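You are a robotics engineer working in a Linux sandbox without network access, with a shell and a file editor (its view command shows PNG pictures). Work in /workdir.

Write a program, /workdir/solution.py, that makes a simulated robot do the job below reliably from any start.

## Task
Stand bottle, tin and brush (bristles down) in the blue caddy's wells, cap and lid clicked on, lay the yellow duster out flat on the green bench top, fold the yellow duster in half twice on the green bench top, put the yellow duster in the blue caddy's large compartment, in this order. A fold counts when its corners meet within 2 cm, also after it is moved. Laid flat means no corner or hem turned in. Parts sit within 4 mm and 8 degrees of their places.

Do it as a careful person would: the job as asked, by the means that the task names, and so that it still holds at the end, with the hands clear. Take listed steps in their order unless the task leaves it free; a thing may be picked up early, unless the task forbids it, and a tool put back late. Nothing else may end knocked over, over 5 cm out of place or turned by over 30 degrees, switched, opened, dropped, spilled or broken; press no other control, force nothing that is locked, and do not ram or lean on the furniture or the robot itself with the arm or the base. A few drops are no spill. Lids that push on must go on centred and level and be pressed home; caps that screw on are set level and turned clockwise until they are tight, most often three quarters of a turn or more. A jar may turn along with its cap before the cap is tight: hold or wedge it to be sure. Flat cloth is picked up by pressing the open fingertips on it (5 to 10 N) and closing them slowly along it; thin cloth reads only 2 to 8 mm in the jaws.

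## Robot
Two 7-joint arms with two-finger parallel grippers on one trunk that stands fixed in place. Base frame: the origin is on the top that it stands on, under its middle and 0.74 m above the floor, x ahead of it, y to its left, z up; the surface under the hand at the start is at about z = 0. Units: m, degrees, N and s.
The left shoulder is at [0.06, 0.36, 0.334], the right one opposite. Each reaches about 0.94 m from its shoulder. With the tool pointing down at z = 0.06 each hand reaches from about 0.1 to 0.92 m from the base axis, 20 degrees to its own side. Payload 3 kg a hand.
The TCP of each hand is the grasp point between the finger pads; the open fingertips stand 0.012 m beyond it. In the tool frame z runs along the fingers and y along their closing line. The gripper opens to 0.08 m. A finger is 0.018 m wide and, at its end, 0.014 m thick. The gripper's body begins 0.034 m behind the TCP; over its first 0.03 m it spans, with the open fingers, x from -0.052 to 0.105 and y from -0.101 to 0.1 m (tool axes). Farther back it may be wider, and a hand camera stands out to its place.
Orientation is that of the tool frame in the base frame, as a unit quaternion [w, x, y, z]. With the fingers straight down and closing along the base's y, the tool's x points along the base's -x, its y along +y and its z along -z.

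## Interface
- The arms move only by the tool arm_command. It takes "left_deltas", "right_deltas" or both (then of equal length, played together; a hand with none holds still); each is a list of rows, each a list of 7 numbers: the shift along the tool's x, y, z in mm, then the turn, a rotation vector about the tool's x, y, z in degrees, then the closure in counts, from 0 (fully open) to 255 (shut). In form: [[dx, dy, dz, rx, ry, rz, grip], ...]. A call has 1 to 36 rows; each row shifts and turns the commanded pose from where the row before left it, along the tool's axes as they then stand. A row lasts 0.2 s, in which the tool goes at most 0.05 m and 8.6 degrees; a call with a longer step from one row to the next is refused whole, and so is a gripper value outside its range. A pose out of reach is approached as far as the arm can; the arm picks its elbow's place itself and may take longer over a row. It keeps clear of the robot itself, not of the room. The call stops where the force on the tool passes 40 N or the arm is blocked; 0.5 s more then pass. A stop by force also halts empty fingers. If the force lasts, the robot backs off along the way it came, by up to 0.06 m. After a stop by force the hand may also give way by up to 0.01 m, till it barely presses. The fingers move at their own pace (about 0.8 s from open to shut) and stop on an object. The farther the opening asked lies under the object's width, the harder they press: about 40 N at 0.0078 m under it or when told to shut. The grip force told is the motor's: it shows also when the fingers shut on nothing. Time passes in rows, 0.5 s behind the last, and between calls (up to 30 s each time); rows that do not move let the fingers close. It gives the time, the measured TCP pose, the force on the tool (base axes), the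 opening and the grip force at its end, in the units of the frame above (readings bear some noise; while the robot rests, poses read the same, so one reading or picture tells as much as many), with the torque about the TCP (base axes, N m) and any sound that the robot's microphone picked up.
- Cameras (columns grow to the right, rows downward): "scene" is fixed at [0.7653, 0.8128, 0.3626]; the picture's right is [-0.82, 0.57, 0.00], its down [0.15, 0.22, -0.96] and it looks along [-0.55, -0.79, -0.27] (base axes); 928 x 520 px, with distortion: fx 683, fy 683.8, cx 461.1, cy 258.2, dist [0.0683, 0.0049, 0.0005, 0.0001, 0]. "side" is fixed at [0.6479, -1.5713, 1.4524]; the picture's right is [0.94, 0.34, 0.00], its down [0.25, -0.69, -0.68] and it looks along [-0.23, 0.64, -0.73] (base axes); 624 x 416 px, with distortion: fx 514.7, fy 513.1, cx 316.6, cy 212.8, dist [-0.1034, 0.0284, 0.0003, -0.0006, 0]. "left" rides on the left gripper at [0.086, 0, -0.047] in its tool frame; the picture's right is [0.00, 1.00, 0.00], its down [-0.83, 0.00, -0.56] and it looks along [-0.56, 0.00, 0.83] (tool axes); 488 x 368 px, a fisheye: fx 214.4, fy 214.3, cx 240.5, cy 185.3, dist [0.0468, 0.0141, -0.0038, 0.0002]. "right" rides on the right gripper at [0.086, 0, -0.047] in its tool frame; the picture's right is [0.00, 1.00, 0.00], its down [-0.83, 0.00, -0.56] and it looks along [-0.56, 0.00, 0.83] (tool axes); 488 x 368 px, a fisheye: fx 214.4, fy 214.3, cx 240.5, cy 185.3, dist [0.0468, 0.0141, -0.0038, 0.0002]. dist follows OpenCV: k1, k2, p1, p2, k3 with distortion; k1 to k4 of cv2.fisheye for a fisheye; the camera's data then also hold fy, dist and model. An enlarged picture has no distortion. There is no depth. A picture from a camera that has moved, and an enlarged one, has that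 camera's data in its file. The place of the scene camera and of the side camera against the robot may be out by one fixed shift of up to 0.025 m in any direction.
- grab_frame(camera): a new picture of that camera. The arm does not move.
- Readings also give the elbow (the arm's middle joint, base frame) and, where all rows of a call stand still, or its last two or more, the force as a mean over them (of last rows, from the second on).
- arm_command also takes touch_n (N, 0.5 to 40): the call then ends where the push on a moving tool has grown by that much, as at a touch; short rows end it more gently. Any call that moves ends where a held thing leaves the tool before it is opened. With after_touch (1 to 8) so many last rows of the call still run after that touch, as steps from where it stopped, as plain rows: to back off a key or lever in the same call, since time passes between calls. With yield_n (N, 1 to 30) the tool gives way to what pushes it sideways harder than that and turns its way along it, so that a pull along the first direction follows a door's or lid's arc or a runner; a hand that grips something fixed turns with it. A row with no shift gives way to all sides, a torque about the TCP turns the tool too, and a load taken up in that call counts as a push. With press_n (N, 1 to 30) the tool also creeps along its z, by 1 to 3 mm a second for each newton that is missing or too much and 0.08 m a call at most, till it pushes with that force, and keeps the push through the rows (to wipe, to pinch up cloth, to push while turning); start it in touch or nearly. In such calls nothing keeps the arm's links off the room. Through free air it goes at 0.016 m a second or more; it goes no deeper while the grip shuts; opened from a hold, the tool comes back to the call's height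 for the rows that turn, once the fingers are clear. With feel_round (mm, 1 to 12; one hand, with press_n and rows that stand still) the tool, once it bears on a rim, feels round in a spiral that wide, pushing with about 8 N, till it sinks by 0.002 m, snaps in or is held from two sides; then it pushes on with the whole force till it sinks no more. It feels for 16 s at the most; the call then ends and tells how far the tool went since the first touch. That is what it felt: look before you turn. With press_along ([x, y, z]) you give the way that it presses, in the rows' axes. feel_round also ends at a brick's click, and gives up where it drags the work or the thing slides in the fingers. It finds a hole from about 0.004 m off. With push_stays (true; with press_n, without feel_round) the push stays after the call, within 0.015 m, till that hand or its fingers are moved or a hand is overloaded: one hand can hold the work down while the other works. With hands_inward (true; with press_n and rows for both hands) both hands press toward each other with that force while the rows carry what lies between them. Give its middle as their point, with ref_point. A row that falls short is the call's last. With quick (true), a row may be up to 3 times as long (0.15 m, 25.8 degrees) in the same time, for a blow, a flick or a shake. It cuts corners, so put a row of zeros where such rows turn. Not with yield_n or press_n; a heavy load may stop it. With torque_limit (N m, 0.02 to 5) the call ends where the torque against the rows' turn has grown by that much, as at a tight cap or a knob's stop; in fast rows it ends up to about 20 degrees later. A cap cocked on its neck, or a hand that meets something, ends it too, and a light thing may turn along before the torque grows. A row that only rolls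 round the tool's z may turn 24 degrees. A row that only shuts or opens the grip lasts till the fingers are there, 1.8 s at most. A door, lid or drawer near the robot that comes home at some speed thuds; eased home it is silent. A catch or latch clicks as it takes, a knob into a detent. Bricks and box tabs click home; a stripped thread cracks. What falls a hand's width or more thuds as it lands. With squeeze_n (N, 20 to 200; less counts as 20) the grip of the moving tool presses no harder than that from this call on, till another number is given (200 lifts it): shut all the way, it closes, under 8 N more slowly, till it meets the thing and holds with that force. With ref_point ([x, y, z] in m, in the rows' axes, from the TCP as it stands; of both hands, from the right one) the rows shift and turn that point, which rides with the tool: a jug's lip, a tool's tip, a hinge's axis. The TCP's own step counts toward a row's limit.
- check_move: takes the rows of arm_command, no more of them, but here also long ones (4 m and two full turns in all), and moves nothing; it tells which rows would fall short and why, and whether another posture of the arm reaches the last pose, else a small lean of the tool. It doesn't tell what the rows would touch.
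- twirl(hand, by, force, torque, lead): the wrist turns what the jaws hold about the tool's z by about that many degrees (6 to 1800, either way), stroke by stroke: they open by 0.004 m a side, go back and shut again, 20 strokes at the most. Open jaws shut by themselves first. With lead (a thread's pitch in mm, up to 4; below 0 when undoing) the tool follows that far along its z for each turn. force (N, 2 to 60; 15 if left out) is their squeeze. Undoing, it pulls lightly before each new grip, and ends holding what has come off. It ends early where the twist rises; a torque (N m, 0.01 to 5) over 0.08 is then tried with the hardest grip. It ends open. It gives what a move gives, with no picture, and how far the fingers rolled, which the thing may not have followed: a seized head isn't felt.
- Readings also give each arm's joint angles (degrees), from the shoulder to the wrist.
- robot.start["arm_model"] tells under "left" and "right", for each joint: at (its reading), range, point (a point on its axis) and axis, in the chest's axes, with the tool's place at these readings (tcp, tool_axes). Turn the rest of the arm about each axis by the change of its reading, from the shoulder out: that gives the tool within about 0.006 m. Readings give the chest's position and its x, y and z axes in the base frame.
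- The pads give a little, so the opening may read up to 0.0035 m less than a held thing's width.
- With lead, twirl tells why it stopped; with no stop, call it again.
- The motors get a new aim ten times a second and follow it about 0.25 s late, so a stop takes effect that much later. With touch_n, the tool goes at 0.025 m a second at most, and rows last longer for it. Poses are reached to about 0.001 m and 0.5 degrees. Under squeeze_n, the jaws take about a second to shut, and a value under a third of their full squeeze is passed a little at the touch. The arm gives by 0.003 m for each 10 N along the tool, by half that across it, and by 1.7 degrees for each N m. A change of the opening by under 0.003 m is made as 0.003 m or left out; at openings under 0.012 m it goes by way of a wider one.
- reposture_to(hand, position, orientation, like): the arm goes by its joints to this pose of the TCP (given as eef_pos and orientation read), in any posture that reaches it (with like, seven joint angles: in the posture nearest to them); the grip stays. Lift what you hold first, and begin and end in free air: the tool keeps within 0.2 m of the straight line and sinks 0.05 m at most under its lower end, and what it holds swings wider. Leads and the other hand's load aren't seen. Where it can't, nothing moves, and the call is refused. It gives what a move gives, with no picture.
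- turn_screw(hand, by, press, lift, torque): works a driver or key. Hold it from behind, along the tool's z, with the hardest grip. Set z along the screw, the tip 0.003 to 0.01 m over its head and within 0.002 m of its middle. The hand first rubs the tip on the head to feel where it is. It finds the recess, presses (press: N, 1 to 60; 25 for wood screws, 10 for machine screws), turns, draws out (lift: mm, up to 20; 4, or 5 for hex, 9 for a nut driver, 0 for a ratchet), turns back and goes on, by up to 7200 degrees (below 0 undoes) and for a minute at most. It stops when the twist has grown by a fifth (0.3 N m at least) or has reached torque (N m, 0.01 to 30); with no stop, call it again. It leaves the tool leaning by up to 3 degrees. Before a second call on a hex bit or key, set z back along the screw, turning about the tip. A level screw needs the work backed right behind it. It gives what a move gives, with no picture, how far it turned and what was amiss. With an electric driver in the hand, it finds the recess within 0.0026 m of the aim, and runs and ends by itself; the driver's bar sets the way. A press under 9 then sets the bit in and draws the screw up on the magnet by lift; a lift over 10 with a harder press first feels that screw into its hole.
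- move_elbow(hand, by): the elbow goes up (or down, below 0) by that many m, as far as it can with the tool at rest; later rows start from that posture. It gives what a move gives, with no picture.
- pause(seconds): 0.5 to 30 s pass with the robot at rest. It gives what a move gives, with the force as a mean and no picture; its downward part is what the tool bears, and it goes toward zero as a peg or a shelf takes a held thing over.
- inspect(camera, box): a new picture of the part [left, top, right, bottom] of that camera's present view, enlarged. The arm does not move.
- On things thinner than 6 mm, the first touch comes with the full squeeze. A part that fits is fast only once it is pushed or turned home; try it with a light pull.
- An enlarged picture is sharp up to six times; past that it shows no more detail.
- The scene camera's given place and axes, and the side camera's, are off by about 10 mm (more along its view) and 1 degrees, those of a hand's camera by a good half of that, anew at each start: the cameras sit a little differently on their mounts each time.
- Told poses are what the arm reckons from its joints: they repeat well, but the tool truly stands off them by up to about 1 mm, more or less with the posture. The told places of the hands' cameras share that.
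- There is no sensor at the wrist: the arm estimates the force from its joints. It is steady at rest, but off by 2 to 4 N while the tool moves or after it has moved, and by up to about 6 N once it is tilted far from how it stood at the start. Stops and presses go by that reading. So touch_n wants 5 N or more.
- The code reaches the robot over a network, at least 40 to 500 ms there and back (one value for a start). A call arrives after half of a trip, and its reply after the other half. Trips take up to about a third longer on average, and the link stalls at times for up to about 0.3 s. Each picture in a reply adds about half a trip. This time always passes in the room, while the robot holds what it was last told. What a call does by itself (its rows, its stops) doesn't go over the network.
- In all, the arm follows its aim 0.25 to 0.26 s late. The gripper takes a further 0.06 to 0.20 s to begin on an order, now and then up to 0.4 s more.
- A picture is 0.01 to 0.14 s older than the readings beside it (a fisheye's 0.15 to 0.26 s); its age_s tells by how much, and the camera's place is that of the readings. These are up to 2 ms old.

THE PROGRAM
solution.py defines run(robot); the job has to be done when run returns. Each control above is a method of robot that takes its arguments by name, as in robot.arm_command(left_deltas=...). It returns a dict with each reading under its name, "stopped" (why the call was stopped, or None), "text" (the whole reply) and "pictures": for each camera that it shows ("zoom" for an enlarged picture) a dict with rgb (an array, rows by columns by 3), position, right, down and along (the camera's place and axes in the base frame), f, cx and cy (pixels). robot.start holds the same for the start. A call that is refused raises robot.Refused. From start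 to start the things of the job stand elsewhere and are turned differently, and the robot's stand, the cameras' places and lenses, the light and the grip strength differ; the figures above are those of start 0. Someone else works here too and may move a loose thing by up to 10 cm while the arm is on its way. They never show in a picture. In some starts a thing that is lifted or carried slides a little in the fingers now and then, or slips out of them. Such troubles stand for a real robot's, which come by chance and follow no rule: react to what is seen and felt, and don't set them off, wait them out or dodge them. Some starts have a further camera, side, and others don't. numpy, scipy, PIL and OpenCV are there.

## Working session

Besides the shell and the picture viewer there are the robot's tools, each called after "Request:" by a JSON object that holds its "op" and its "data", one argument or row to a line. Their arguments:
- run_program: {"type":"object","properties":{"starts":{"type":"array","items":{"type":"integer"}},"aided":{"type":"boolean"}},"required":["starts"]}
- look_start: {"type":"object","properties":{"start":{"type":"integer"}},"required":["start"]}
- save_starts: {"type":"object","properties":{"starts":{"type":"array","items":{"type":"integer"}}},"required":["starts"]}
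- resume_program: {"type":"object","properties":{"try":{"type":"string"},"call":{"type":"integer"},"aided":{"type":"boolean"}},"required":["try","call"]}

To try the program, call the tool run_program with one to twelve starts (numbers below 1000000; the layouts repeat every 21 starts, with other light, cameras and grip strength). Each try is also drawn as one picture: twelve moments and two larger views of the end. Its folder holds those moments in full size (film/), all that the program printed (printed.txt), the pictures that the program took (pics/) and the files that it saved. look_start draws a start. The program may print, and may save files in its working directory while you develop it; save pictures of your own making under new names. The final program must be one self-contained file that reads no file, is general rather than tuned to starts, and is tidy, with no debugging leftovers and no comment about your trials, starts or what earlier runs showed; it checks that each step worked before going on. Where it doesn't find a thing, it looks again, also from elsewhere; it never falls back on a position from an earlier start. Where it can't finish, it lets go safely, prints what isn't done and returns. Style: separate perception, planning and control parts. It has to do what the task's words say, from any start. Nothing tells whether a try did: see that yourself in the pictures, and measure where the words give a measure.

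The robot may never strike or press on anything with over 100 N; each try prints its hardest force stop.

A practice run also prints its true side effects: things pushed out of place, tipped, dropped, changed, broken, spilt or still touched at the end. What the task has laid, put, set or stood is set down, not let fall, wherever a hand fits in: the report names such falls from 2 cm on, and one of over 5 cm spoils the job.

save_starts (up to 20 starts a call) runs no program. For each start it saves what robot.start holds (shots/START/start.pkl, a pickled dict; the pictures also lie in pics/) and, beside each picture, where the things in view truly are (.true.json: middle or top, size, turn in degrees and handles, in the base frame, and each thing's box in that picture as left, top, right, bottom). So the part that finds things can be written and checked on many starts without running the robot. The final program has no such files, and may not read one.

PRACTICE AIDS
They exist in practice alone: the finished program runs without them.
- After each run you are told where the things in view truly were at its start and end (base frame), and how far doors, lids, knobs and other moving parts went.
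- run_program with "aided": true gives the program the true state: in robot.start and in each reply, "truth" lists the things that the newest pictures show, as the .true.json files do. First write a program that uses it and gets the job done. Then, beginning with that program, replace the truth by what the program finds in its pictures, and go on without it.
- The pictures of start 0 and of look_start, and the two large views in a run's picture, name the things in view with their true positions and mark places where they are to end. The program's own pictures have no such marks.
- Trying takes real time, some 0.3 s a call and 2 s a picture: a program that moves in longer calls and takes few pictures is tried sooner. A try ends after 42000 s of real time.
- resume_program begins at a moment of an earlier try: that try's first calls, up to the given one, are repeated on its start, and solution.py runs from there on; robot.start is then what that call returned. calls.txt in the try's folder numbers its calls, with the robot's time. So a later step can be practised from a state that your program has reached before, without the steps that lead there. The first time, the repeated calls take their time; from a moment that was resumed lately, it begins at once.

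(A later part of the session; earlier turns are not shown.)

```bash
cd /workdir; ls -R runs/003_start0 | head -80; cut -c1-420 runs/003_start0/printed.txt | head -150; head -5 runs/003_start0/calls.txt
```

```text
runs/003_start0:
calls.txt
film
film.png
pics
printed.txt
solution.py

runs/003_start0/film:
00_0s.png
01_0s.png
02_9s.png
03_9s.png
04_9s.png
05_14s.png
06_14s.png
07_19s.png
08_19s.png
09_19s.png
10_21s.png
11_21s.png

runs/003_start0/pics:
000_left.json
000_left.png
000_right.json
000_right.png
000_scene.json
000_scene.png
000_side.json
000_side.png
002_right.json
002_right.png
003_zoom.json
003_zoom.png
004_zoom.json
004_zoom.png
005_zoom.json
005_zoom.png
006_zoom.json
006_zoom.png
007_zoom.json
007_zoom.png
010_left.json
010_left.png
011_zoom.json
011_zoom.png
/workdir/runs/003_start0 ['.link', 'solution.py', 'printed.txt', 'pics']
['Refused', 'start']
t: 2.1
left_eef_pos: [0.4451, 0.2953, 0.346]
left_orientation: [0.0, 0.001, 1.0, 0.0]
left_contact_force: [0.0, 0.0, 0.0]
left_wrist_torque: [0.02, 0.0, -0.01]
left_finger_gap: 0.08
left_grasp_force: 0.0
left_joint angles: [4.4, -28.5, 4.7, 145.0, 2.5, 63.5, 7.3]
left_elbow: [-0.0189, 0.359, 0.6511]
right_eef_pos: [0.5588, -0.3004, 0.2194]
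right_orientation: [-0.003, 0.383, 0.924, 0.002]
right_contact_force: [-2.9, 1.6, 0.0]
right_wrist_torque: [-0.09, -0.25, 0.0]
right_finger_gap: 0.08
right_grasp_force: 0.1
right_joint angles: [-34.0, 1.9, 40.7, 134.9, -1.3, 43.8, 52.7]
right_elbow: [0.151, -0.356, 0.6479]
right joints allow a turn about the tool's z of: [60.0, -260.0]
chest position: [-0.0, -0.0001, 0.3339]
chest axes: [[1.0, 0.0, 0.0], [0.0, 1.0, 0.0], [0.0, 0.0, 1.0]]
dict_keys(['stopped', 'text', 't', 'left_eef_pos', 'left_orientation', 'left_contact_force', 'left_wrist_torque', 'left_finger_gap', 'left_grasp_force', 'left_joint angles', 'left_elbow', 'right_eef_pos', 'right_orientation', 'right_contact_force', 'right_wrist_torque', 'right_finger_gap', 'right_grasp_force', 'right_joint angles', 'right_elbow', "right joints allow a turn about the tool's z of", 'chest position', 'c
taken
dict_keys(['stopped', 'text', 'taken', 'truth', 'pictures'])
1.87 times; it has an f, cx and cy of its own
{'zoom': {'position': array([ 0.4997, -0.2397,  0.2679]), 'right': array([7.070e-01, 7.072e-01, 4.000e-04]), 'down': array([ 0.5866, -0.5867,  0.5584]), 'along': array([ 0.3951, -0.3945, -0.8296]), 'f': 401.5, 'cx': 245.3, 'cy': 460.1, 'age_s': 0.174, 'rgb': (488, 488, 3)}}
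t: 8.8
left_eef_pos: [0.2996, 0.1999, 0.2512]
left_orientation: [0.0, 0.923, 0.384, 0.002]
left_contact_force: [-1.5, -1.1, 1.0]
left_wrist_torque: [0.21, -0.18, 0.06]
left_finger_gap: 0.08
left_grasp_force: 0.0
left_joint angles: [41.6, -43.9, -9.0, 169.9, -8.0, 53.8, -95.0]
left_elbow: [-0.0509, 0.476, 0.6181]
right_eef_pos: [0.5596, -0.3002, 0.2203]
right_orientation: [-0.002, 0.382, 0.924, 0.001]
right_contact_force: [-1.6, 3.2, -0.2]
right_wrist_torque: [-0.31, -0.05, 0.04]
right_finger_gap: 0.08
right_grasp_force: 0.0
right_joint angles: [-33.9, 1.9, 40.7, 134.8, -1.5, 43.9, 52.8]
right_elbow: [0.151, -0.356, 0.6479]
left joints allow a turn about the tool's z of: [160.0, -270.0]
chest position: [-0.0, -0.0001, 0.3339]
chest axes: [[1.0, 0.0, 0.0], [0.0, 1.0, 0.0], [0.0, 0.0, 1.0]]
left [0.041, 0.16, 0.08] -135 left hand would fall short: row 1, 2 (row 1: the arm would meet the robot's body; short by 0.154 m and 0.0 degrees; another posture of the arm reaches the last pose)
left [0.041, 0.16, 0.08] -90 left hand would fall short: row 1, 2 (row 1: joint 2, 4 at its end (1 is at the shoulder); short by 0.142 m and 24.0 degrees; no clear posture reaches the last pose from here; it does with the tool turned by [11.0, 11.0, 0.0] degrees about the base axes)
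left [0.041, 0.16, 0.08] -45 left hand would fall short: row 1, 2 (row 1: joint 2, 4 at its end (1 is at the shoulder); short by 0.142 m and 49.0 degrees; another posture of the arm reaches the last pose)
left [0.041, 0.16, 0.08] 0 left hand would fall short: row 1, 2, 3 (row 1: joint 2, 4 at its end (1 is at the shoulder); short by 0.007 m and 3.0 degrees; no clear posture reaches the last pose from here; it does with the tool turned by [11.0, 11.0, 0.0] degrees about the base axes)
left [0.041, 0.16, 0.08] 45 left hand would fall short: row 1, 2, 3 (row 1: the arm would meet the robot's body; short by 0.015 m and 10.0 degrees; another posture of the arm reaches the last pose)
left [0.041, 0.16, 0.08] 90 left hand would fall short: row 1, 2, 3 (row 1: joint 2, 4 at its end (1 is at the shoulder); short by 0.012 m and 6.0 degrees; another posture of the arm reaches the last pose)
left [0.041, 0.16, 0.08] 135 left hand would fall short: row 1, 2 (row 1: joint 2, 4 at its end (1 is at the shoulder); short by 0.143 m and 49.0 degrees; another posture of the arm reaches the last pose)
right [0.041, 0.16, 0.08] -135 right hand would fall short: row 1, 2 (row 1: the arm would meet the robot's body; short by 0.257 m and 33.0 degrees; another posture of the arm reaches the last pose)
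right [0.041, 0.16, 0.08] -90 right hand would fall short: row 1, 2 (row 1: the arm would meet the robot's body; short by 0.166 m and 11.0 degrees; no clear posture reaches the last pose from here; it does with the tool turned by [11.0, 11.0, 0.0] degrees about the base axes)
right [0.041, 0.16, 0.08] -45 right hand would fall short: row 1, 2 (row 1: the arm would meet the robot's body; short by 0.062 m and 0.0 degrees; another posture of the arm reaches the last pose)
right [0.041, 0.16, 0.08] 0 right hand would fall short: row 1, 2 (row 1: the arm would meet the other arm; short by 0.014 m and 1.0 degrees; no clear posture reaches the last pose from here; it does with the tool turned by [11.0, 11.0, 0.0] degrees about the base axes)
right [0.041, 0.16, 0.08] 45 right hand would fall short: row 1 (row 1: the arm would meet the other arm; short by 0.006 m and 1.0 degrees; another posture of the arm reaches the last pose)
right [0.041, 0.16, 0.08] 90 every row is in reach
right [0.041, 0.16, 0.08] 135 every row is in reach
left [0.098, 0.116, 0.025] -135 left hand would fall short: row 2 (row 2: joint 2, 4 at its end (1 is at the shoulder); short by 0.158 m and 0.0 degrees; another posture of the arm reaches the last pose)
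left [0.098, 0.116, 0.025] -90 left hand would fall short: row 2 (row 2: joint 2, 4 at its end (1 is at the shoulder); short by 0.158 m and 0.0 degrees; another posture of the arm reaches the last pose)
left [0.098, 0.116, 0.025] -45 left hand would fall short: row 2 (row 2: joint 2, 4 at its end (1 is at the shoulder); short by 0.158 m and 0.0 degrees; another posture of the arm reaches the last pose)
left [0.098, 0.116, 0.025] 0 left hand would fall short: row 3 (row 3: joint 2, 4 at its end (1 is at the shoulder); short by 0.158 m and 0.0 degrees; another posture of the arm reaches the last pose)
left [0.098, 0.116, 0.025] 45 left hand would fall short: row 3 (row 3: joint 2, 4 at its end (1 is at the shoulder); short by 0.158 m and 0.0 degrees; another posture of the arm reaches the last pose)
left [0.098, 0.116, 0.025] 90 left hand would fall short: row 3 (row 3: the arm would meet the robot's body; short by 0.19 m and 0.0 degrees; another posture of the arm reaches the last pose)
left [0.098, 0.116, 0.025] 135 left hand would fall short: row 2 (row 2: joint 2, 4 at its end (1 is at the shoulder); short by 0.158 m and 0.0 degrees; another posture of the arm reaches the last pose)
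right [0.098, 0.116, 0.025] -135 right hand would fall short: row 1, 2 (row 1: the arm would meet the robot's body; short by 0.202 m and 30.0 degrees; another posture of the arm reaches the last pose)
right [0.098, 0.116, 0.025] -90 right hand would fall short: row 1, 2 (row 1: the arm would meet the robot's body; short by 0.108 m and 8.0 degrees; another posture of the arm reaches the last pose)
right [0.098, 0.116, 0.025] -45 right hand would fall short: row 2 (row 2: the arm would meet the robot's body; short by 0.157 m and 0.0 degrees; another posture of the arm reaches the last pose)
right [0.098, 0.116, 0.025] 0 every row is in reach
right [0.098, 0.116, 0.025] 45 every row is in reach
right [0.098, 0.116, 0.025] 90 every row is in reach
right [0.098, 0.116, 0.025] 135 every row is in reach
left [0.127, 0.194, 0.03] -135 left hand would fall short: row 1, 2 (row 1: joint 2, 4 at its end (1 is at the shoulder); short by 0.075 m and 0.0 degrees; no clear posture reaches the last pose from here; it does with the tool turned by [21.0, 21.0, 0.0] degrees about the base axes)
left [0.127, 0.194, 0.03] -90 left hand would fall short: row 1, 2 (row 1: joint 2, 4 at its end (1 is at the shoulder); short by 0.075 m and 19.0 degrees; no clear posture reaches the last pose from here; it does with the tool turned by [0.0, 30.0, 0.0] degrees about the base axes)
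left [0.127, 0.194, 0.03] -45 left hand would fall short: row 1, 2 (row 1: joint 2, 4 at its end (1 is at the shoulder); short by 0.074 m and 38.0 degrees; no clear posture reaches the last pose from here; it does with the tool turned by [21.0, 21.0, 0.0] degrees about the base axes)
left [0.127, 0.194, 0.03] 0 left hand would fall short: row 2, 3 (row 2: joint 2, 4 at its end (1 is at the shoulder); short by 0.073 m and 57.0 degrees; no clear posture reaches the last pose from here; it does with the tool turned by [21.0, 21.0, 0.0] degrees about the base axes)
left [0.127, 0.194, 0.03] 45 left hand would fall short: row 2, 3 (row 2: the arm would meet the robot's body; short by 0.081 m and 85.0 degrees; no clear posture reaches the last pose from here; it does with the tool turned by [21.0, 21.0, 0.0] degrees about the base axes)
left [0.127, 0.194, 0.03] 90 left hand would fall short: row 2, 3 (row 2: joint 2, 4 at its end (1 is at the shoulder); short by 0.073 m and 57.0 degrees; another posture of the arm reaches the last pose)
left [0.127, 0.194, 0.03] 135 left hand would fall short: row 1, 2 (row 1: joint 2, 4 at its end (1 is at the shoulder); short by 0.074 m and 38.0 degrees; another posture of the arm reaches the last pose)
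right [0.127, 0.194, 0.03] -135 right hand would fall short: row 1, 2 (row 1: the arm would meet the robot's body; short by 0.23 m and 32.0 degrees; no clear posture reaches the last pose from here; it does with the tool turned by [30.0, 0.0, 0.0] degrees about the base axes)
right [0.127, 0.194, 0.03] -90 right hand would fall short: row 1, 2 (row 1: the arm would meet the other arm; short by 0.129 m and 8.0 degrees; no clear posture reaches the last pose from here; it does with the tool turned by [21.0, 21.0, 0.0] degrees about the base axes)
right [0.127, 0.194, 0.03] -45 right hand would fall short: row 1, 2 (row 1: the arm would meet the other arm; short by 0.129 m and 0.0 degrees; no clear posture reaches the last pose from here; it does with the tool turned by [21.0, 21.0, 0.0] degrees about the base axes)
right [0.127, 0.194, 0.03] 0 right hand would fall short: row 1, 2 (row 1: the arm would meet the other arm; short by 0.128 m and 8.0 degrees; no clear posture reaches the last pose from here; it does with the tool turned by [21.0, 21.0, 0.0] degrees about the base axes)
right [0.127, 0.194, 0.03] 45 right hand would fall short: row 1, 2 (row 1: the arm would meet the other arm; short by 0.128 m and 18.0 degrees; no clear posture reaches the last pose from here; it does with the tool turned by [21.0, 21.0, 0.0] degrees about the base axes)
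right [0.127, 0.194, 0.03] 90 right hand would fall short: row 2, 3 (row 2: the arm would meet the other arm; short by 0.128 m and 26.0 degrees; another posture of the arm reaches the last pose)
right [0.127, 0.194, 0.03] 135 right hand would fall short: row 2, 3 (row 2: the arm would meet the other arm; short by 0.128 m and 35.0 degrees; another posture of the arm reaches the last pose)
{'stopped': None, 'text': 'right hand would fall short: row 2, 3 (row 2: the arm would meet the other arm; short by 0.128 m and 35.0 degrees; another posture of the arm reaches the last pose)', 'right hand would fall short': 'row 2, 3 (row 2: the arm would meet the other arm; short by 0.128 m and 35.0 degrees; another posture of the arm reaches the last pose)', 'truth': [{'name': 'spray bottle', 'centre': [0.041, 0.1
1 2.1 s arm_command
2 2.5 s grab_frame
3 3.0 s inspect
4 3.4 s inspect
5 3.7 s inspect
```

View /workdir/runs/003_start0/film.png

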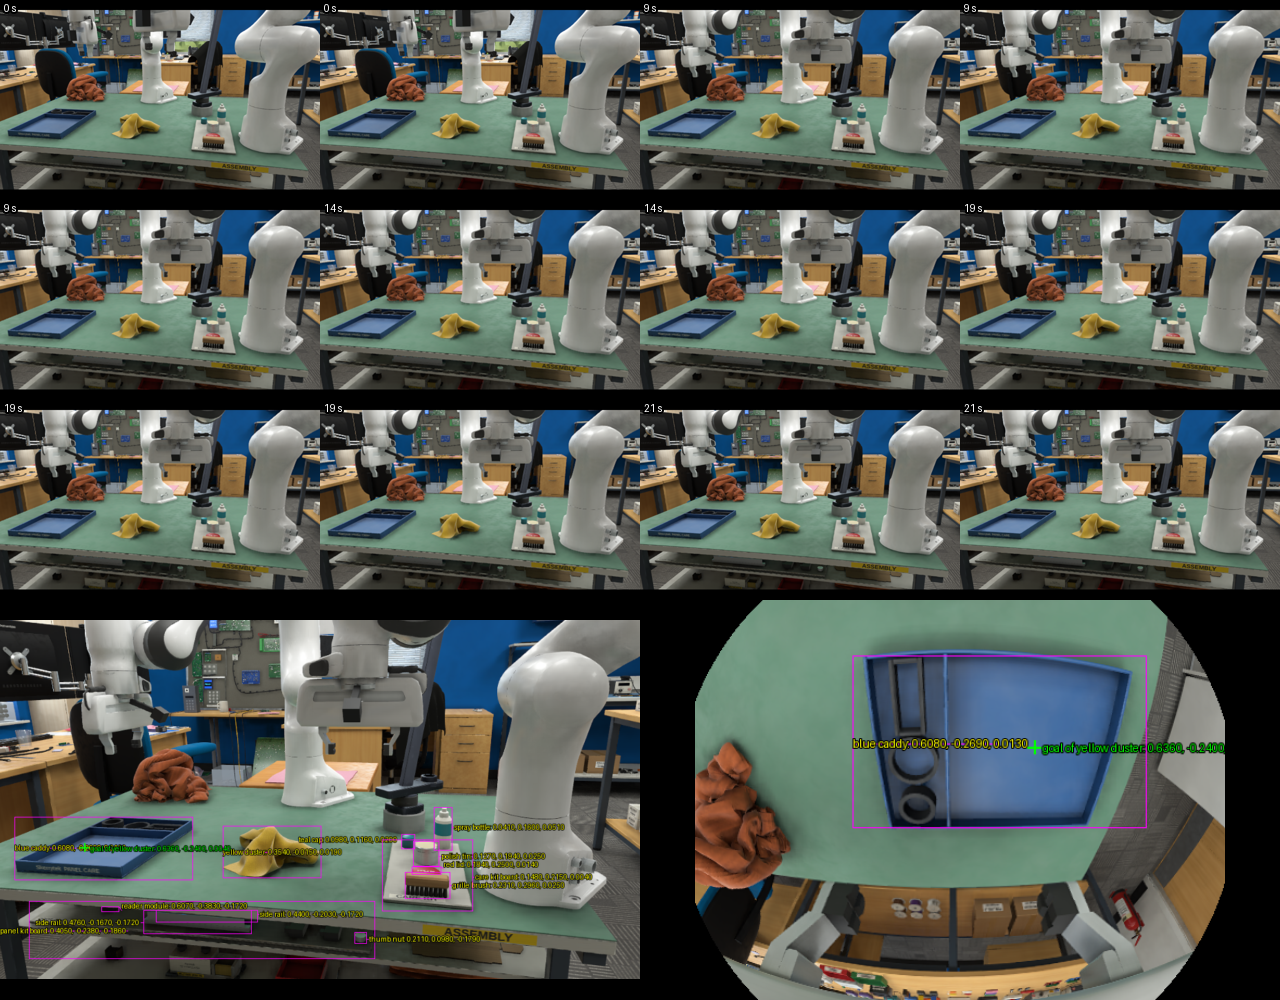

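```bash
cd /workdir; cat > dev/mont.py <<'EOF'
import sys,cv2,numpy as np
def mont(files,out,h=480,cols=3,label=True):
    ims=[]
    for f in files:
        im=cv2.imread(f) if isinstance(f,str) else f
        im=cv2.resize(im,(int(im.shape[1]*h/im.shape[0]),h),interpolation=cv2.INTER_AREA if im.shape[0]>h else cv2.INTER_CUBIC)
        if label and isinstance(f,str): cv2.putText(im,f.split('/')[-1][:-4],(3,14),0,0.5,(0,0,255),1)
        ims.append(im)
    rows=[np.hstack(ims[i:i+cols]) for i in range(0,len(ims),cols)]
    W=max(r.shape[1] for r in rows)
    cv2.imwrite(out,np.vstack([np.pad(r,((0,0),(0,W-r.shape[1]),(0,0))) for r in rows]))
if __name__=='__main__':
    mont(sys.argv[4:],sys.argv[1],int(sys.argv[2]),int(sys.argv[3]))
EOF
python3 dev/mont.py my/a.jpg 480 3 runs/003_start0/pics/0{02_right,03_zoom,04_zoom,05_zoom,06_zoom,07_zoom,10_left,11_zoom}.png
```

```text
(no output)
```

View /workdir/my/a.jpg

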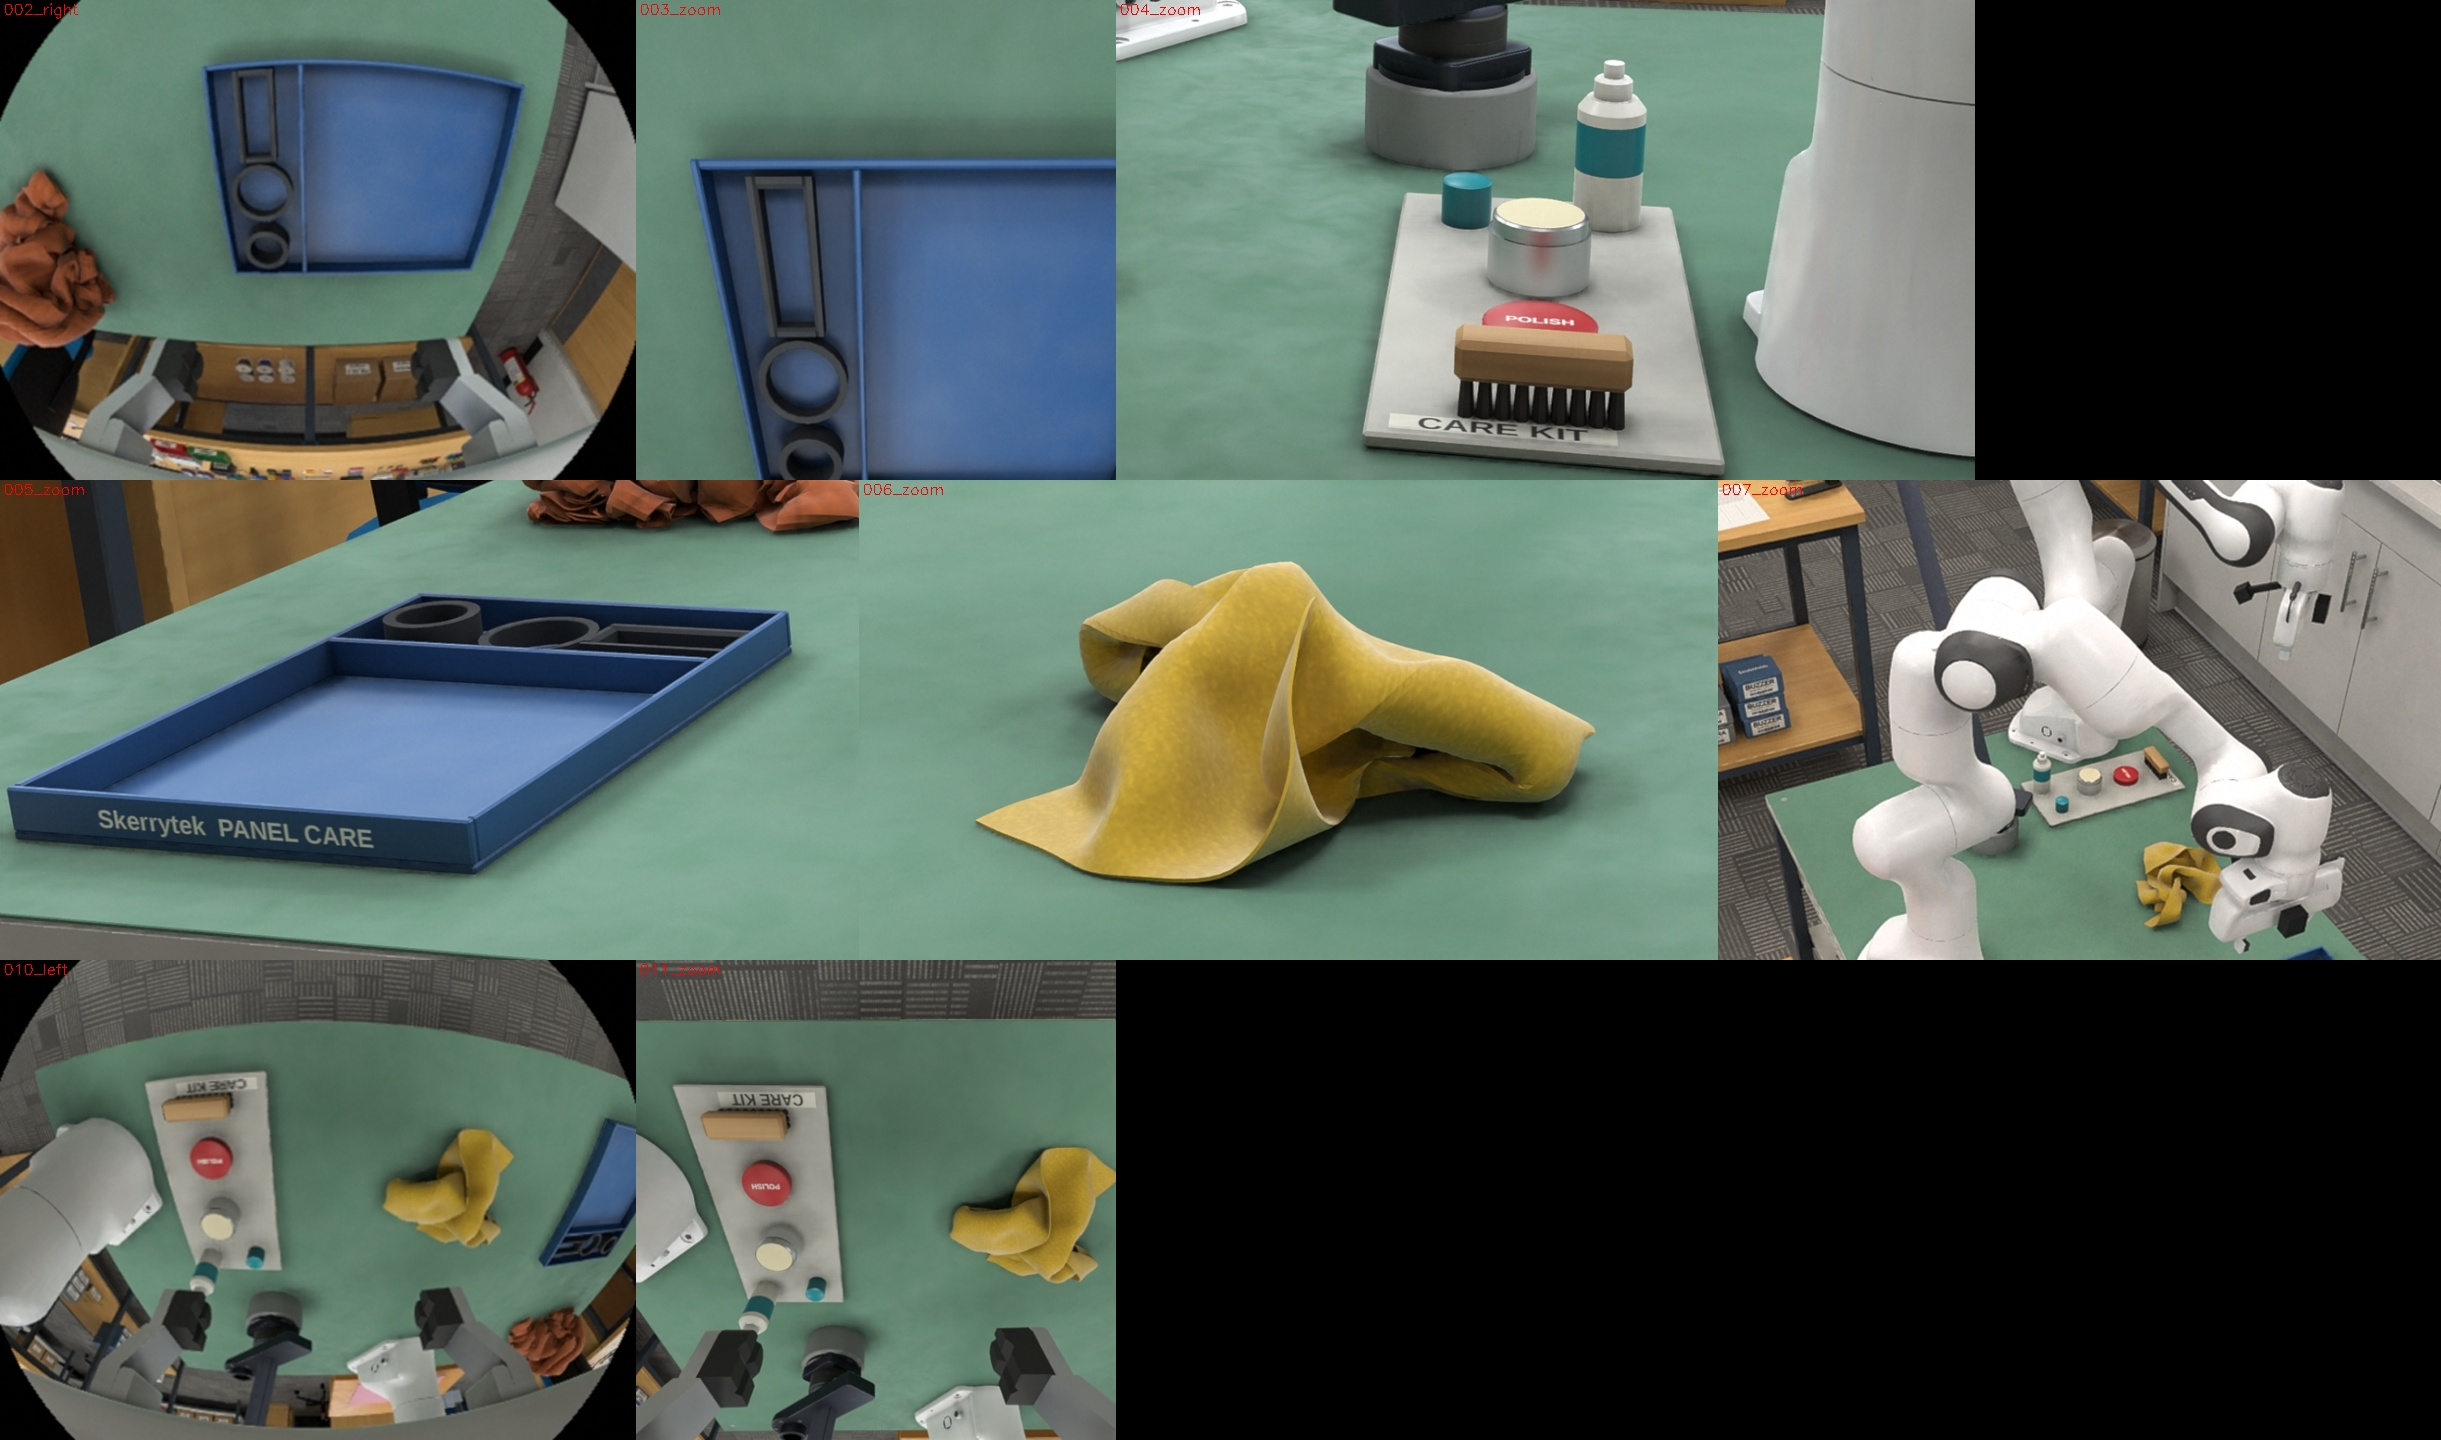

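```bash
cd /workdir; cat > dev/lib0.py <<'EOF'
import numpy as np, cv2, time, pickle, os
from scipy.spatial.transform import Rotation as Rot
np.set_printoptions(precision=4,suppress=True,linewidth=200)
def qmat(q): return Rot.from_quat([q[1],q[2],q[3],q[0]]).as_matrix()
def matq(R):
    q=Rot.from_matrix(R).as_quat(); return [float(x) for x in (q[3],q[0],q[1],q[2])]
def down(yaw=0.0, pitch=0.0, roll=0.0):
    R=np.diag([-1.,1,-1])
    return Rot.from_euler('z',yaw,degrees=True).as_matrix()@R@Rot.from_euler('YX',[pitch,roll],degrees=True).as_matrix()
S=np.sqrt(.5)
def uv(u,v,z=0): return np.array([S*(u+v),S*(v-u),z])
def touv(p): p=np.array(p,float); return np.stack([S*(p[...,0]-p[...,1]),S*(p[...,0]+p[...,1]),p[...,2]],-1)
def cnt(gap): return float(np.clip(255*(1-gap/0.08),0,255))
class Bot:
    def __init__(s,robot):
        s.r=robot; s.last=robot.start
        if 'left_eef_pos' not in s.last: s.last=robot.pause(seconds=0.5)
        s.grip={h:(255 if s.last[h+'_grasp_force']>3 else cnt(s.last[h+'_finger_gap'])) for h in ('left','right')}
        s.t0=time.time()
    def pose(s,h): return np.array(s.last[h+'_eef_pos']), qmat(s.last[h+'_orientation'])
    def path(s,goals,step=0.04,ang=8,n=None):
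        """goals: hand -> list of (p,R[,grip])"""
        rows={h:[] for h in goals}; cur={h:s.pose(h) for h in goals}
        K=len(next(iter(goals.values())))
        for k in range(K):
            m=1
            seg={}
            for h in goals:
                g=goals[h][k]; p0,R0=cur[h]
                p=p0 if g[0] is None else np.array(g[0],float); R=R0 if g[1] is None else g[1]
                rv=Rot.from_matrix(R0.T@R).as_rotvec()
                m=max(m,int(np.ceil(np.linalg.norm(p-p0)/step-1e-6)),int(np.ceil(np.degrees(np.linalg.norm(rv))/ang-1e-6)))
                seg[h]=(p,R,rv,g[2] if len(g)>2 else s.grip[h])
            if n: m=max(m,n)
            for h in goals:
                p,R,rv,g=seg[h]; p0,Rc=cur[h]; g0=s.grip[h]
                for i in range(m):
                    rows[h].append([float(x) for x in [*(Rc.T@(p-p0)/m*1000),*np.degrees(rv/m),g0+(g-g0)*(i+1)/m]])
                    Rc=Rc@Rot.from_rotvec(rv/m).as_matrix()
                cur[h]=(p,R); s.grip[h]=g
        return rows
    def go(s,goals,step=0.04,ang=8,n=None,**kw):
        rows=s.path(goals,step,ang,n)
        N=len(next(iter(rows.values())))
        for i in range(0,N,36):
            s.last=s.r.arm_command(**{h+'_deltas':rows[h][i:i+36] for h in rows},**kw)
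            if s.last['stopped']: print('STOP',s.last['stopped']); break
        extra=[k for k in s.last if not k.startswith(('left_','right_','chest')) and k not in('t','text','stopped','truth','pictures') and 'allow a turn' not in k]
        for k in extra: print('   *',k,':',s.last[k])
        return s.last
    def move(s,h,p,R=None,g=None,**kw):
        return s.go({h:[(p,R)+(() if g is None else (g,))]},**kw)
    def rel(s,h,d,**kw): return s.move(h,s.pose(h)[0]+np.array(d),**kw)
    def st(s,tag='',hs=('left','right')):
        L=s.last
        for h in hs: print(tag,'t',L['t'],'wall %.0f'%(time.time()-s.t0),h,np.array(L[h+'_eef_pos']),'F',L[h+'_contact_force'],'gap',L[h+'_finger_gap'],'gf',L[h+'_grasp_force'],'q',L[h+'_joint angles'])
    def thing(s,name,r=None):
        for t in (r or s.last).get('truth',[]):
            if t['name']==name: return t
    def cloth(s,r=None,tag=''):
        t=s.thing('yellow duster',r)
        if t is None: print(tag,'no cloth'); return
        print(tag,'cloth uv',np.round(touv(t['own_corners']),3).tolist(),{k:v for k,v in t.items() if k not in('name','own_corners','corners','box')})
        return np.array(t['own_corners'])
    def zoom(s,cam,p,half):
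        c=s.r.start['pictures'].get(cam) if cam in('scene','side') else None
        if c is None: c=s.cams[cam]
        d=np.array(p)-c['position']; z=d@c['along']; x=d@c['right']/z*c['f']+c['cx']; y=d@c['down']/z*c['f']+c['cy']; r=half/z*c['f']
        H,W=c['rgb'].shape[:2]
        return s.r.inspect(camera=cam,box=[int(max(0,x-r)),int(max(0,y-r*H/W)),int(min(W,x+r)),int(min(H,y+r*H/W))])
    def pinch(s,h,p,R,gap=0.04,press=7,n=8):
        s.move(h,[p[0],p[1],0.05],R,cnt(gap))
        s.move(h,[p[0],p[1],0.018],R)
        s.move(h,[p[0],p[1],0.005],R,touch_n=5,step=0.003); s.st('touch',[h])
        s.go({h:[(None,None)]},n=3,press_n=press); s.st('press',[h])
        s.go({h:[(None,None,255)]},n=n,press_n=press); s.st('shut',[h])
EOF
cat dev/lib0.py > solution.py; cat >> solution.py <<'EOF'

def run(robot):
    b=Bot(robot)
    C=b.cloth()
    for i in range(3):
        b.rel('right',[0,0,-0.03]); b.st('d',['right'])
    b.last=robot.pause(seconds=1); b.st('p',['right'])
    b.go({'right':[(None,None)]}); b.st('z',['right'])
    b.pinch('right',C[0]+[0,0.012,0],down(0))
    b.zoom('scene',b.pose('right')[0]+[0,0,0.05],0.2)
    robot.grab_frame(camera='right')
    b.rel('right',[0,0,0.04],step=0.01); b.st('lift',['right'])
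    b.cloth(b.zoom('scene',b.pose('right')[0],0.2))
    robot.grab_frame(camera='right')
    b.rel('right',[0,0,0.40],step=0.03); b.st('lift',['right'])
    b.cloth(b.zoom('scene',b.pose('right')[0]-[0,0,0.2],0.45))
    robot.grab_frame(camera='right')
    b.last=robot.pause(seconds=2)
    b.cloth(robot.grab_frame(camera='scene'))
    b.st('end')
EOF
```

```text
(no output)
```

Request:
{"op": "run_program", "data": {
  "starts": [0],
  "aided": true
}}

```text
start 0: the program ran to its end; ended at 26 s after 20 calls; force stops 0; side effects: none; picture: runs/004_start0/film.png
truly, at the start (base frame, m): spray bottle middle [0.041, 0.16, 0.051], turned 134.0 degrees; polish tin middle [0.127, 0.194, 0.025], turned 134.0 degrees; grille brush middle [0.231, 0.296, 0.025], turned 134.0 degrees; teal cap middle [0.098, 0.116, 0.02], turned 134.0 degrees; red lid middle [0.184, 0.25, 0.014], turned 134.0 degrees; yellow duster middle [0.354, -0.015, 0.019], its own corners [[0.332, -0.123, 0.001], [0.287, -0.022, 0.001], [0.302, -0.011, 0.013], [0.46, -0.025, 0.001]], 25% lying open; green bench top top [0.248, -0.177, 0.0], turned 135.0 degrees; blue caddy's large compartment top [0.636, -0.24, 0.004], turned 135.0 degrees; blue caddy middle [0.608, -0.269, 0.013], turned 135.0 degrees
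truly, at the end (base frame, m): spray bottle middle [0.041, 0.16, 0.051], turned 134.0 degrees; polish tin middle [0.127, 0.194, 0.025], turned 134.0 degrees; grille brush middle [0.231, 0.296, 0.025], turned 134.0 degrees; teal cap middle [0.098, 0.116, 0.02], turned 134.0 degrees; red lid middle [0.184, 0.25, 0.014], turned 134.0 degrees; yellow duster middle [0.354, -0.03, 0.017], its own corners [[0.336, -0.136, 0.001], [0.286, -0.04, 0.001], [0.3, -0.029, 0.011], [0.462, -0.024, 0.001]], 25% lying open; green bench top top [0.248, -0.177, 0.0], turned 135.0 degrees; blue caddy's large compartment top [0.636, -0.24, 0.004], turned 135.0 degrees
001]] {'centre': [0.354, -0.015, 0.019], 'top_z': 0.068, 'lies_open': 0.25}
d t 0.9 wall 2 right [ 0.5081 -0.1026  0.2803] F [0.4, 1.1, -0.6] gap 0.08 gf 0.1 q [-23.2, -3.0, 52.7, 128.8, 2.9, 53.1, 27.7]
d t 1.9 wall 5 right [ 0.5089 -0.1027  0.2505] F [-2.4, 2.0, -0.5] gap 0.08 gf 0.1 q [-22.9, 1.2, 52.8, 130.6, -1.3, 48.7, 30.7]
d t 2.8 wall 7 right [ 0.5086 -0.102   0.2211] F [-1.8, 2.1, 0.4] gap 0.08 gf 0.0 q [-21.9, 5.7, 52.0, 132.0, -6.4, 44.6, 34.5]
p t 4.6 wall 11 right [ 0.5086 -0.1024  0.2208] F [-1.8, 1.1, 0.8] gap 0.08 gf 0.1 q [-21.9, 5.7, 52.0, 132.1, -6.4, 44.6, 34.4]
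z t 5.5 wall 13 right [ 0.5086 -0.1025  0.2208] F [-1.9, 1.4, 0.7] gap 0.08 gf 0.0 q [-21.9, 5.7, 52.0, 132.1, -6.4, 44.6, 34.4]
STOP stopped in row 3 (right hand): the force on the tool changed by as much as was asked; the commanded pose now lies on the row's line, as far along as the tool got
   * stopped in row 3 (right hand) : the force on the tool changed by as much as was asked; the commanded pose now lies on the row's line, as far along as the tool got
touch t 10.2 wall 41 right [ 0.3322 -0.1103  0.0145] F [-1.3, 1.3, 0.9] gap 0.04 gf 0.3 q [11.0, 23.2, 19.1, 153.1, -56.5, 8.7, 84.6]
press t 11.6 wall 54 right [ 0.3328 -0.1114  0.0139] F [-1.9, 1.4, 8.4] gap 0.04 gf 0.0 q [11.3, 23.3, 18.4, 153.1, -57.3, 8.1, 85.0]
shut t 14.7 wall 82 right [ 0.3325 -0.1111  0.0141] F [-1.6, 5.1, 5.9] gap 0.0 gf 30.8 q [11.7, 23.2, 18.3, 153.2, -57.1, 8.2, 85.5]
lift t 17.0 wall 105 right [ 0.3321 -0.1111  0.0518] F [-1.2, 3.9, -2.0] gap 0.0 gf 30.3 q [0.4, 15.3, 32.2, 157.7, -41.6, 12.0, 72.8]
 cloth uv [[0.334, 0.141, 0.001], [0.231, 0.174, 0.001], [0.233, 0.192, 0.011], [0.344, 0.31, 0.001]] {'centre': [0.354, -0.03, 0.017], 'top_z': 0.063, 'lies_open': 0.25}
lift t 21.5 wall 120 right [ 0.3332 -0.1098  0.4523] F [-0.8, 1.0, -2.1] gap 0.0 gf 30.8 q [0.0, -41.8, 31.1, 132.9, 20.1, 84.8, 22.5]
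 cloth uv [[0.334, 0.141, 0.001], [0.231, 0.174, 0.001], [0.233, 0.192, 0.011], [0.344, 0.31, 0.001]] {'centre': [0.354, -0.03, 0.017], 'top_z': 0.063, 'lies_open': 0.25}
 cloth uv [[0.334, 0.141, 0.001], [0.231, 0.174, 0.001], [0.233, 0.192, 0.011], [0.344, 0.31, 0.001]] {'centre': [0.354, -0.03, 0.017], 'top_z': 0.063, 'lies_open': 0.25}
end t 25.0 wall 134 left [0.4451 0.2953 0.346 ] F [-0.4, -0.4, -0.1] gap 0.08 gf 0.1 q [4.4, -28.5, 4.7, 145.0, 2.5, 63.5, 7.3]
end t 25.0 wall 134 right [ 0.3334 -0.1097  0.4519] F [-1.4, 1.0, -1.9] gap 0.0 gf 31.3 q [0.0, -41.7, 31.1, 132.9, 20.1, 84.8, 22.5]
```

```bash
cd /workdir; ls runs/004_start0/pics/*.png; python3 dev/mont.py my/a.jpg 330 2 $(ls runs/004_start0/pics/0[1-9]*.png | head -4)
```

```text
runs/004_start0/pics/000_left.png
runs/004_start0/pics/000_right.png
runs/004_start0/pics/000_scene.png
runs/004_start0/pics/000_side.png
runs/004_start0/pics/013_zoom.png
runs/004_start0/pics/014_right.png
runs/004_start0/pics/017_zoom.png
runs/004_start0/pics/018_right.png
runs/004_start0/pics/020_zoom.png
runs/004_start0/pics/021_right.png
runs/004_start0/pics/024_scene.png
```

View /workdir/my/a.jpg

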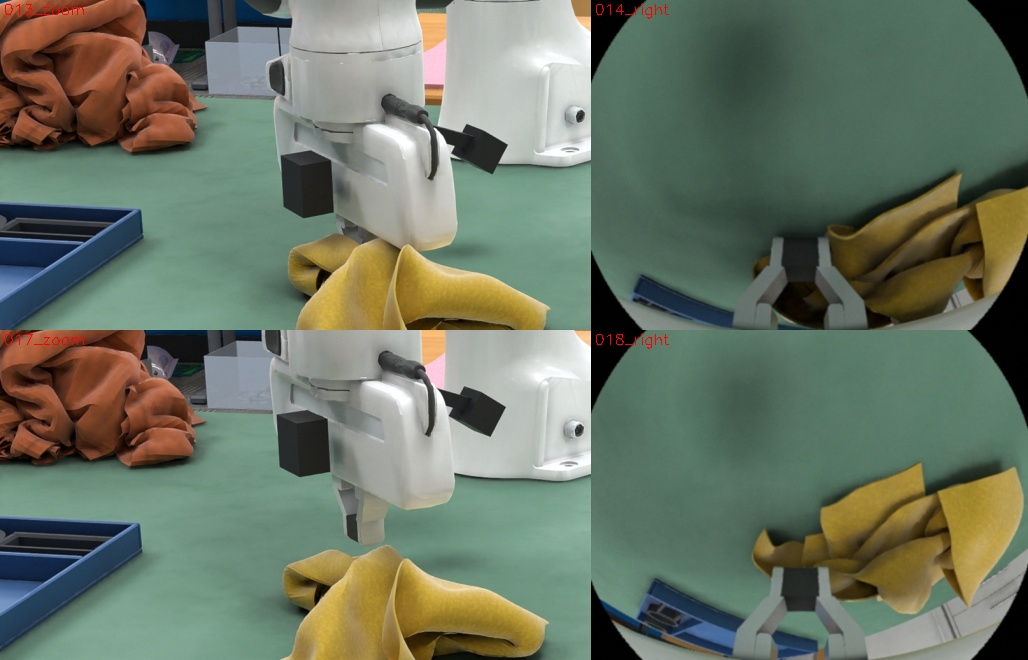

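```bash
cd /workdir; which gcc g++ cc clang; cat dev/lib0.py > solution.py; cat >> solution.py <<'EOF'

def run(robot):
    b=Bot(robot)
    k=int(os.getcwd().split('start')[-1])
    C=b.cloth()
    if k==0:
        b.move('right',uv(0.26,0.30,0.2),down(-135+180,20)); b.last=robot.pause(seconds=0.5)
        robot.grab_frame(camera='right')
        robot.inspect(camera='right',box=[130,20,350,240])
        b.move('right',[0.385,-0.005,0.12],down(0),cnt(0.06))
        b.move('right',[0.385,-0.005,0.04]); b.go({'right':[(None,None,255)]},n=5); b.st('shut',['right'])
    else:
        gap={1:0.02,2:0.035,3:0.02}[k]
        d=np.array([-0.9,0.43,0])
        b.pinch('right',C[3]+d*{1:0.025,2:0.035,3:0.025}[k],down(-25 if k<3 else 65),gap=gap,n=6)
        robot.grab_frame(camera='right')
    b.rel('right',[0,0,0.04],step=0.01); b.st('lift',['right'])
    b.cloth(robot.grab_frame(camera='right'))
    b.rel('right',[0,0,0.40],step=0.04); b.st('lift',['right'])
    b.cloth(b.zoom('scene',b.pose('right')[0]-[0,0,0.2],0.45))
    b.st('end',['right'])
EOF
```

```text
which: no gcc in (/usr/local/sbin:/usr/local/bin:/usr/sbin:/usr/bin:/sbin:/bin)
which: no g++ in (/usr/local/sbin:/usr/local/bin:/usr/sbin:/usr/bin:/sbin:/bin)
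which: no cc in (/usr/local/sbin:/usr/local/bin:/usr/sbin:/usr/bin:/sbin:/bin)
which: no clang in (/usr/local/sbin:/usr/local/bin:/usr/sbin:/usr/bin:/sbin:/bin)
```

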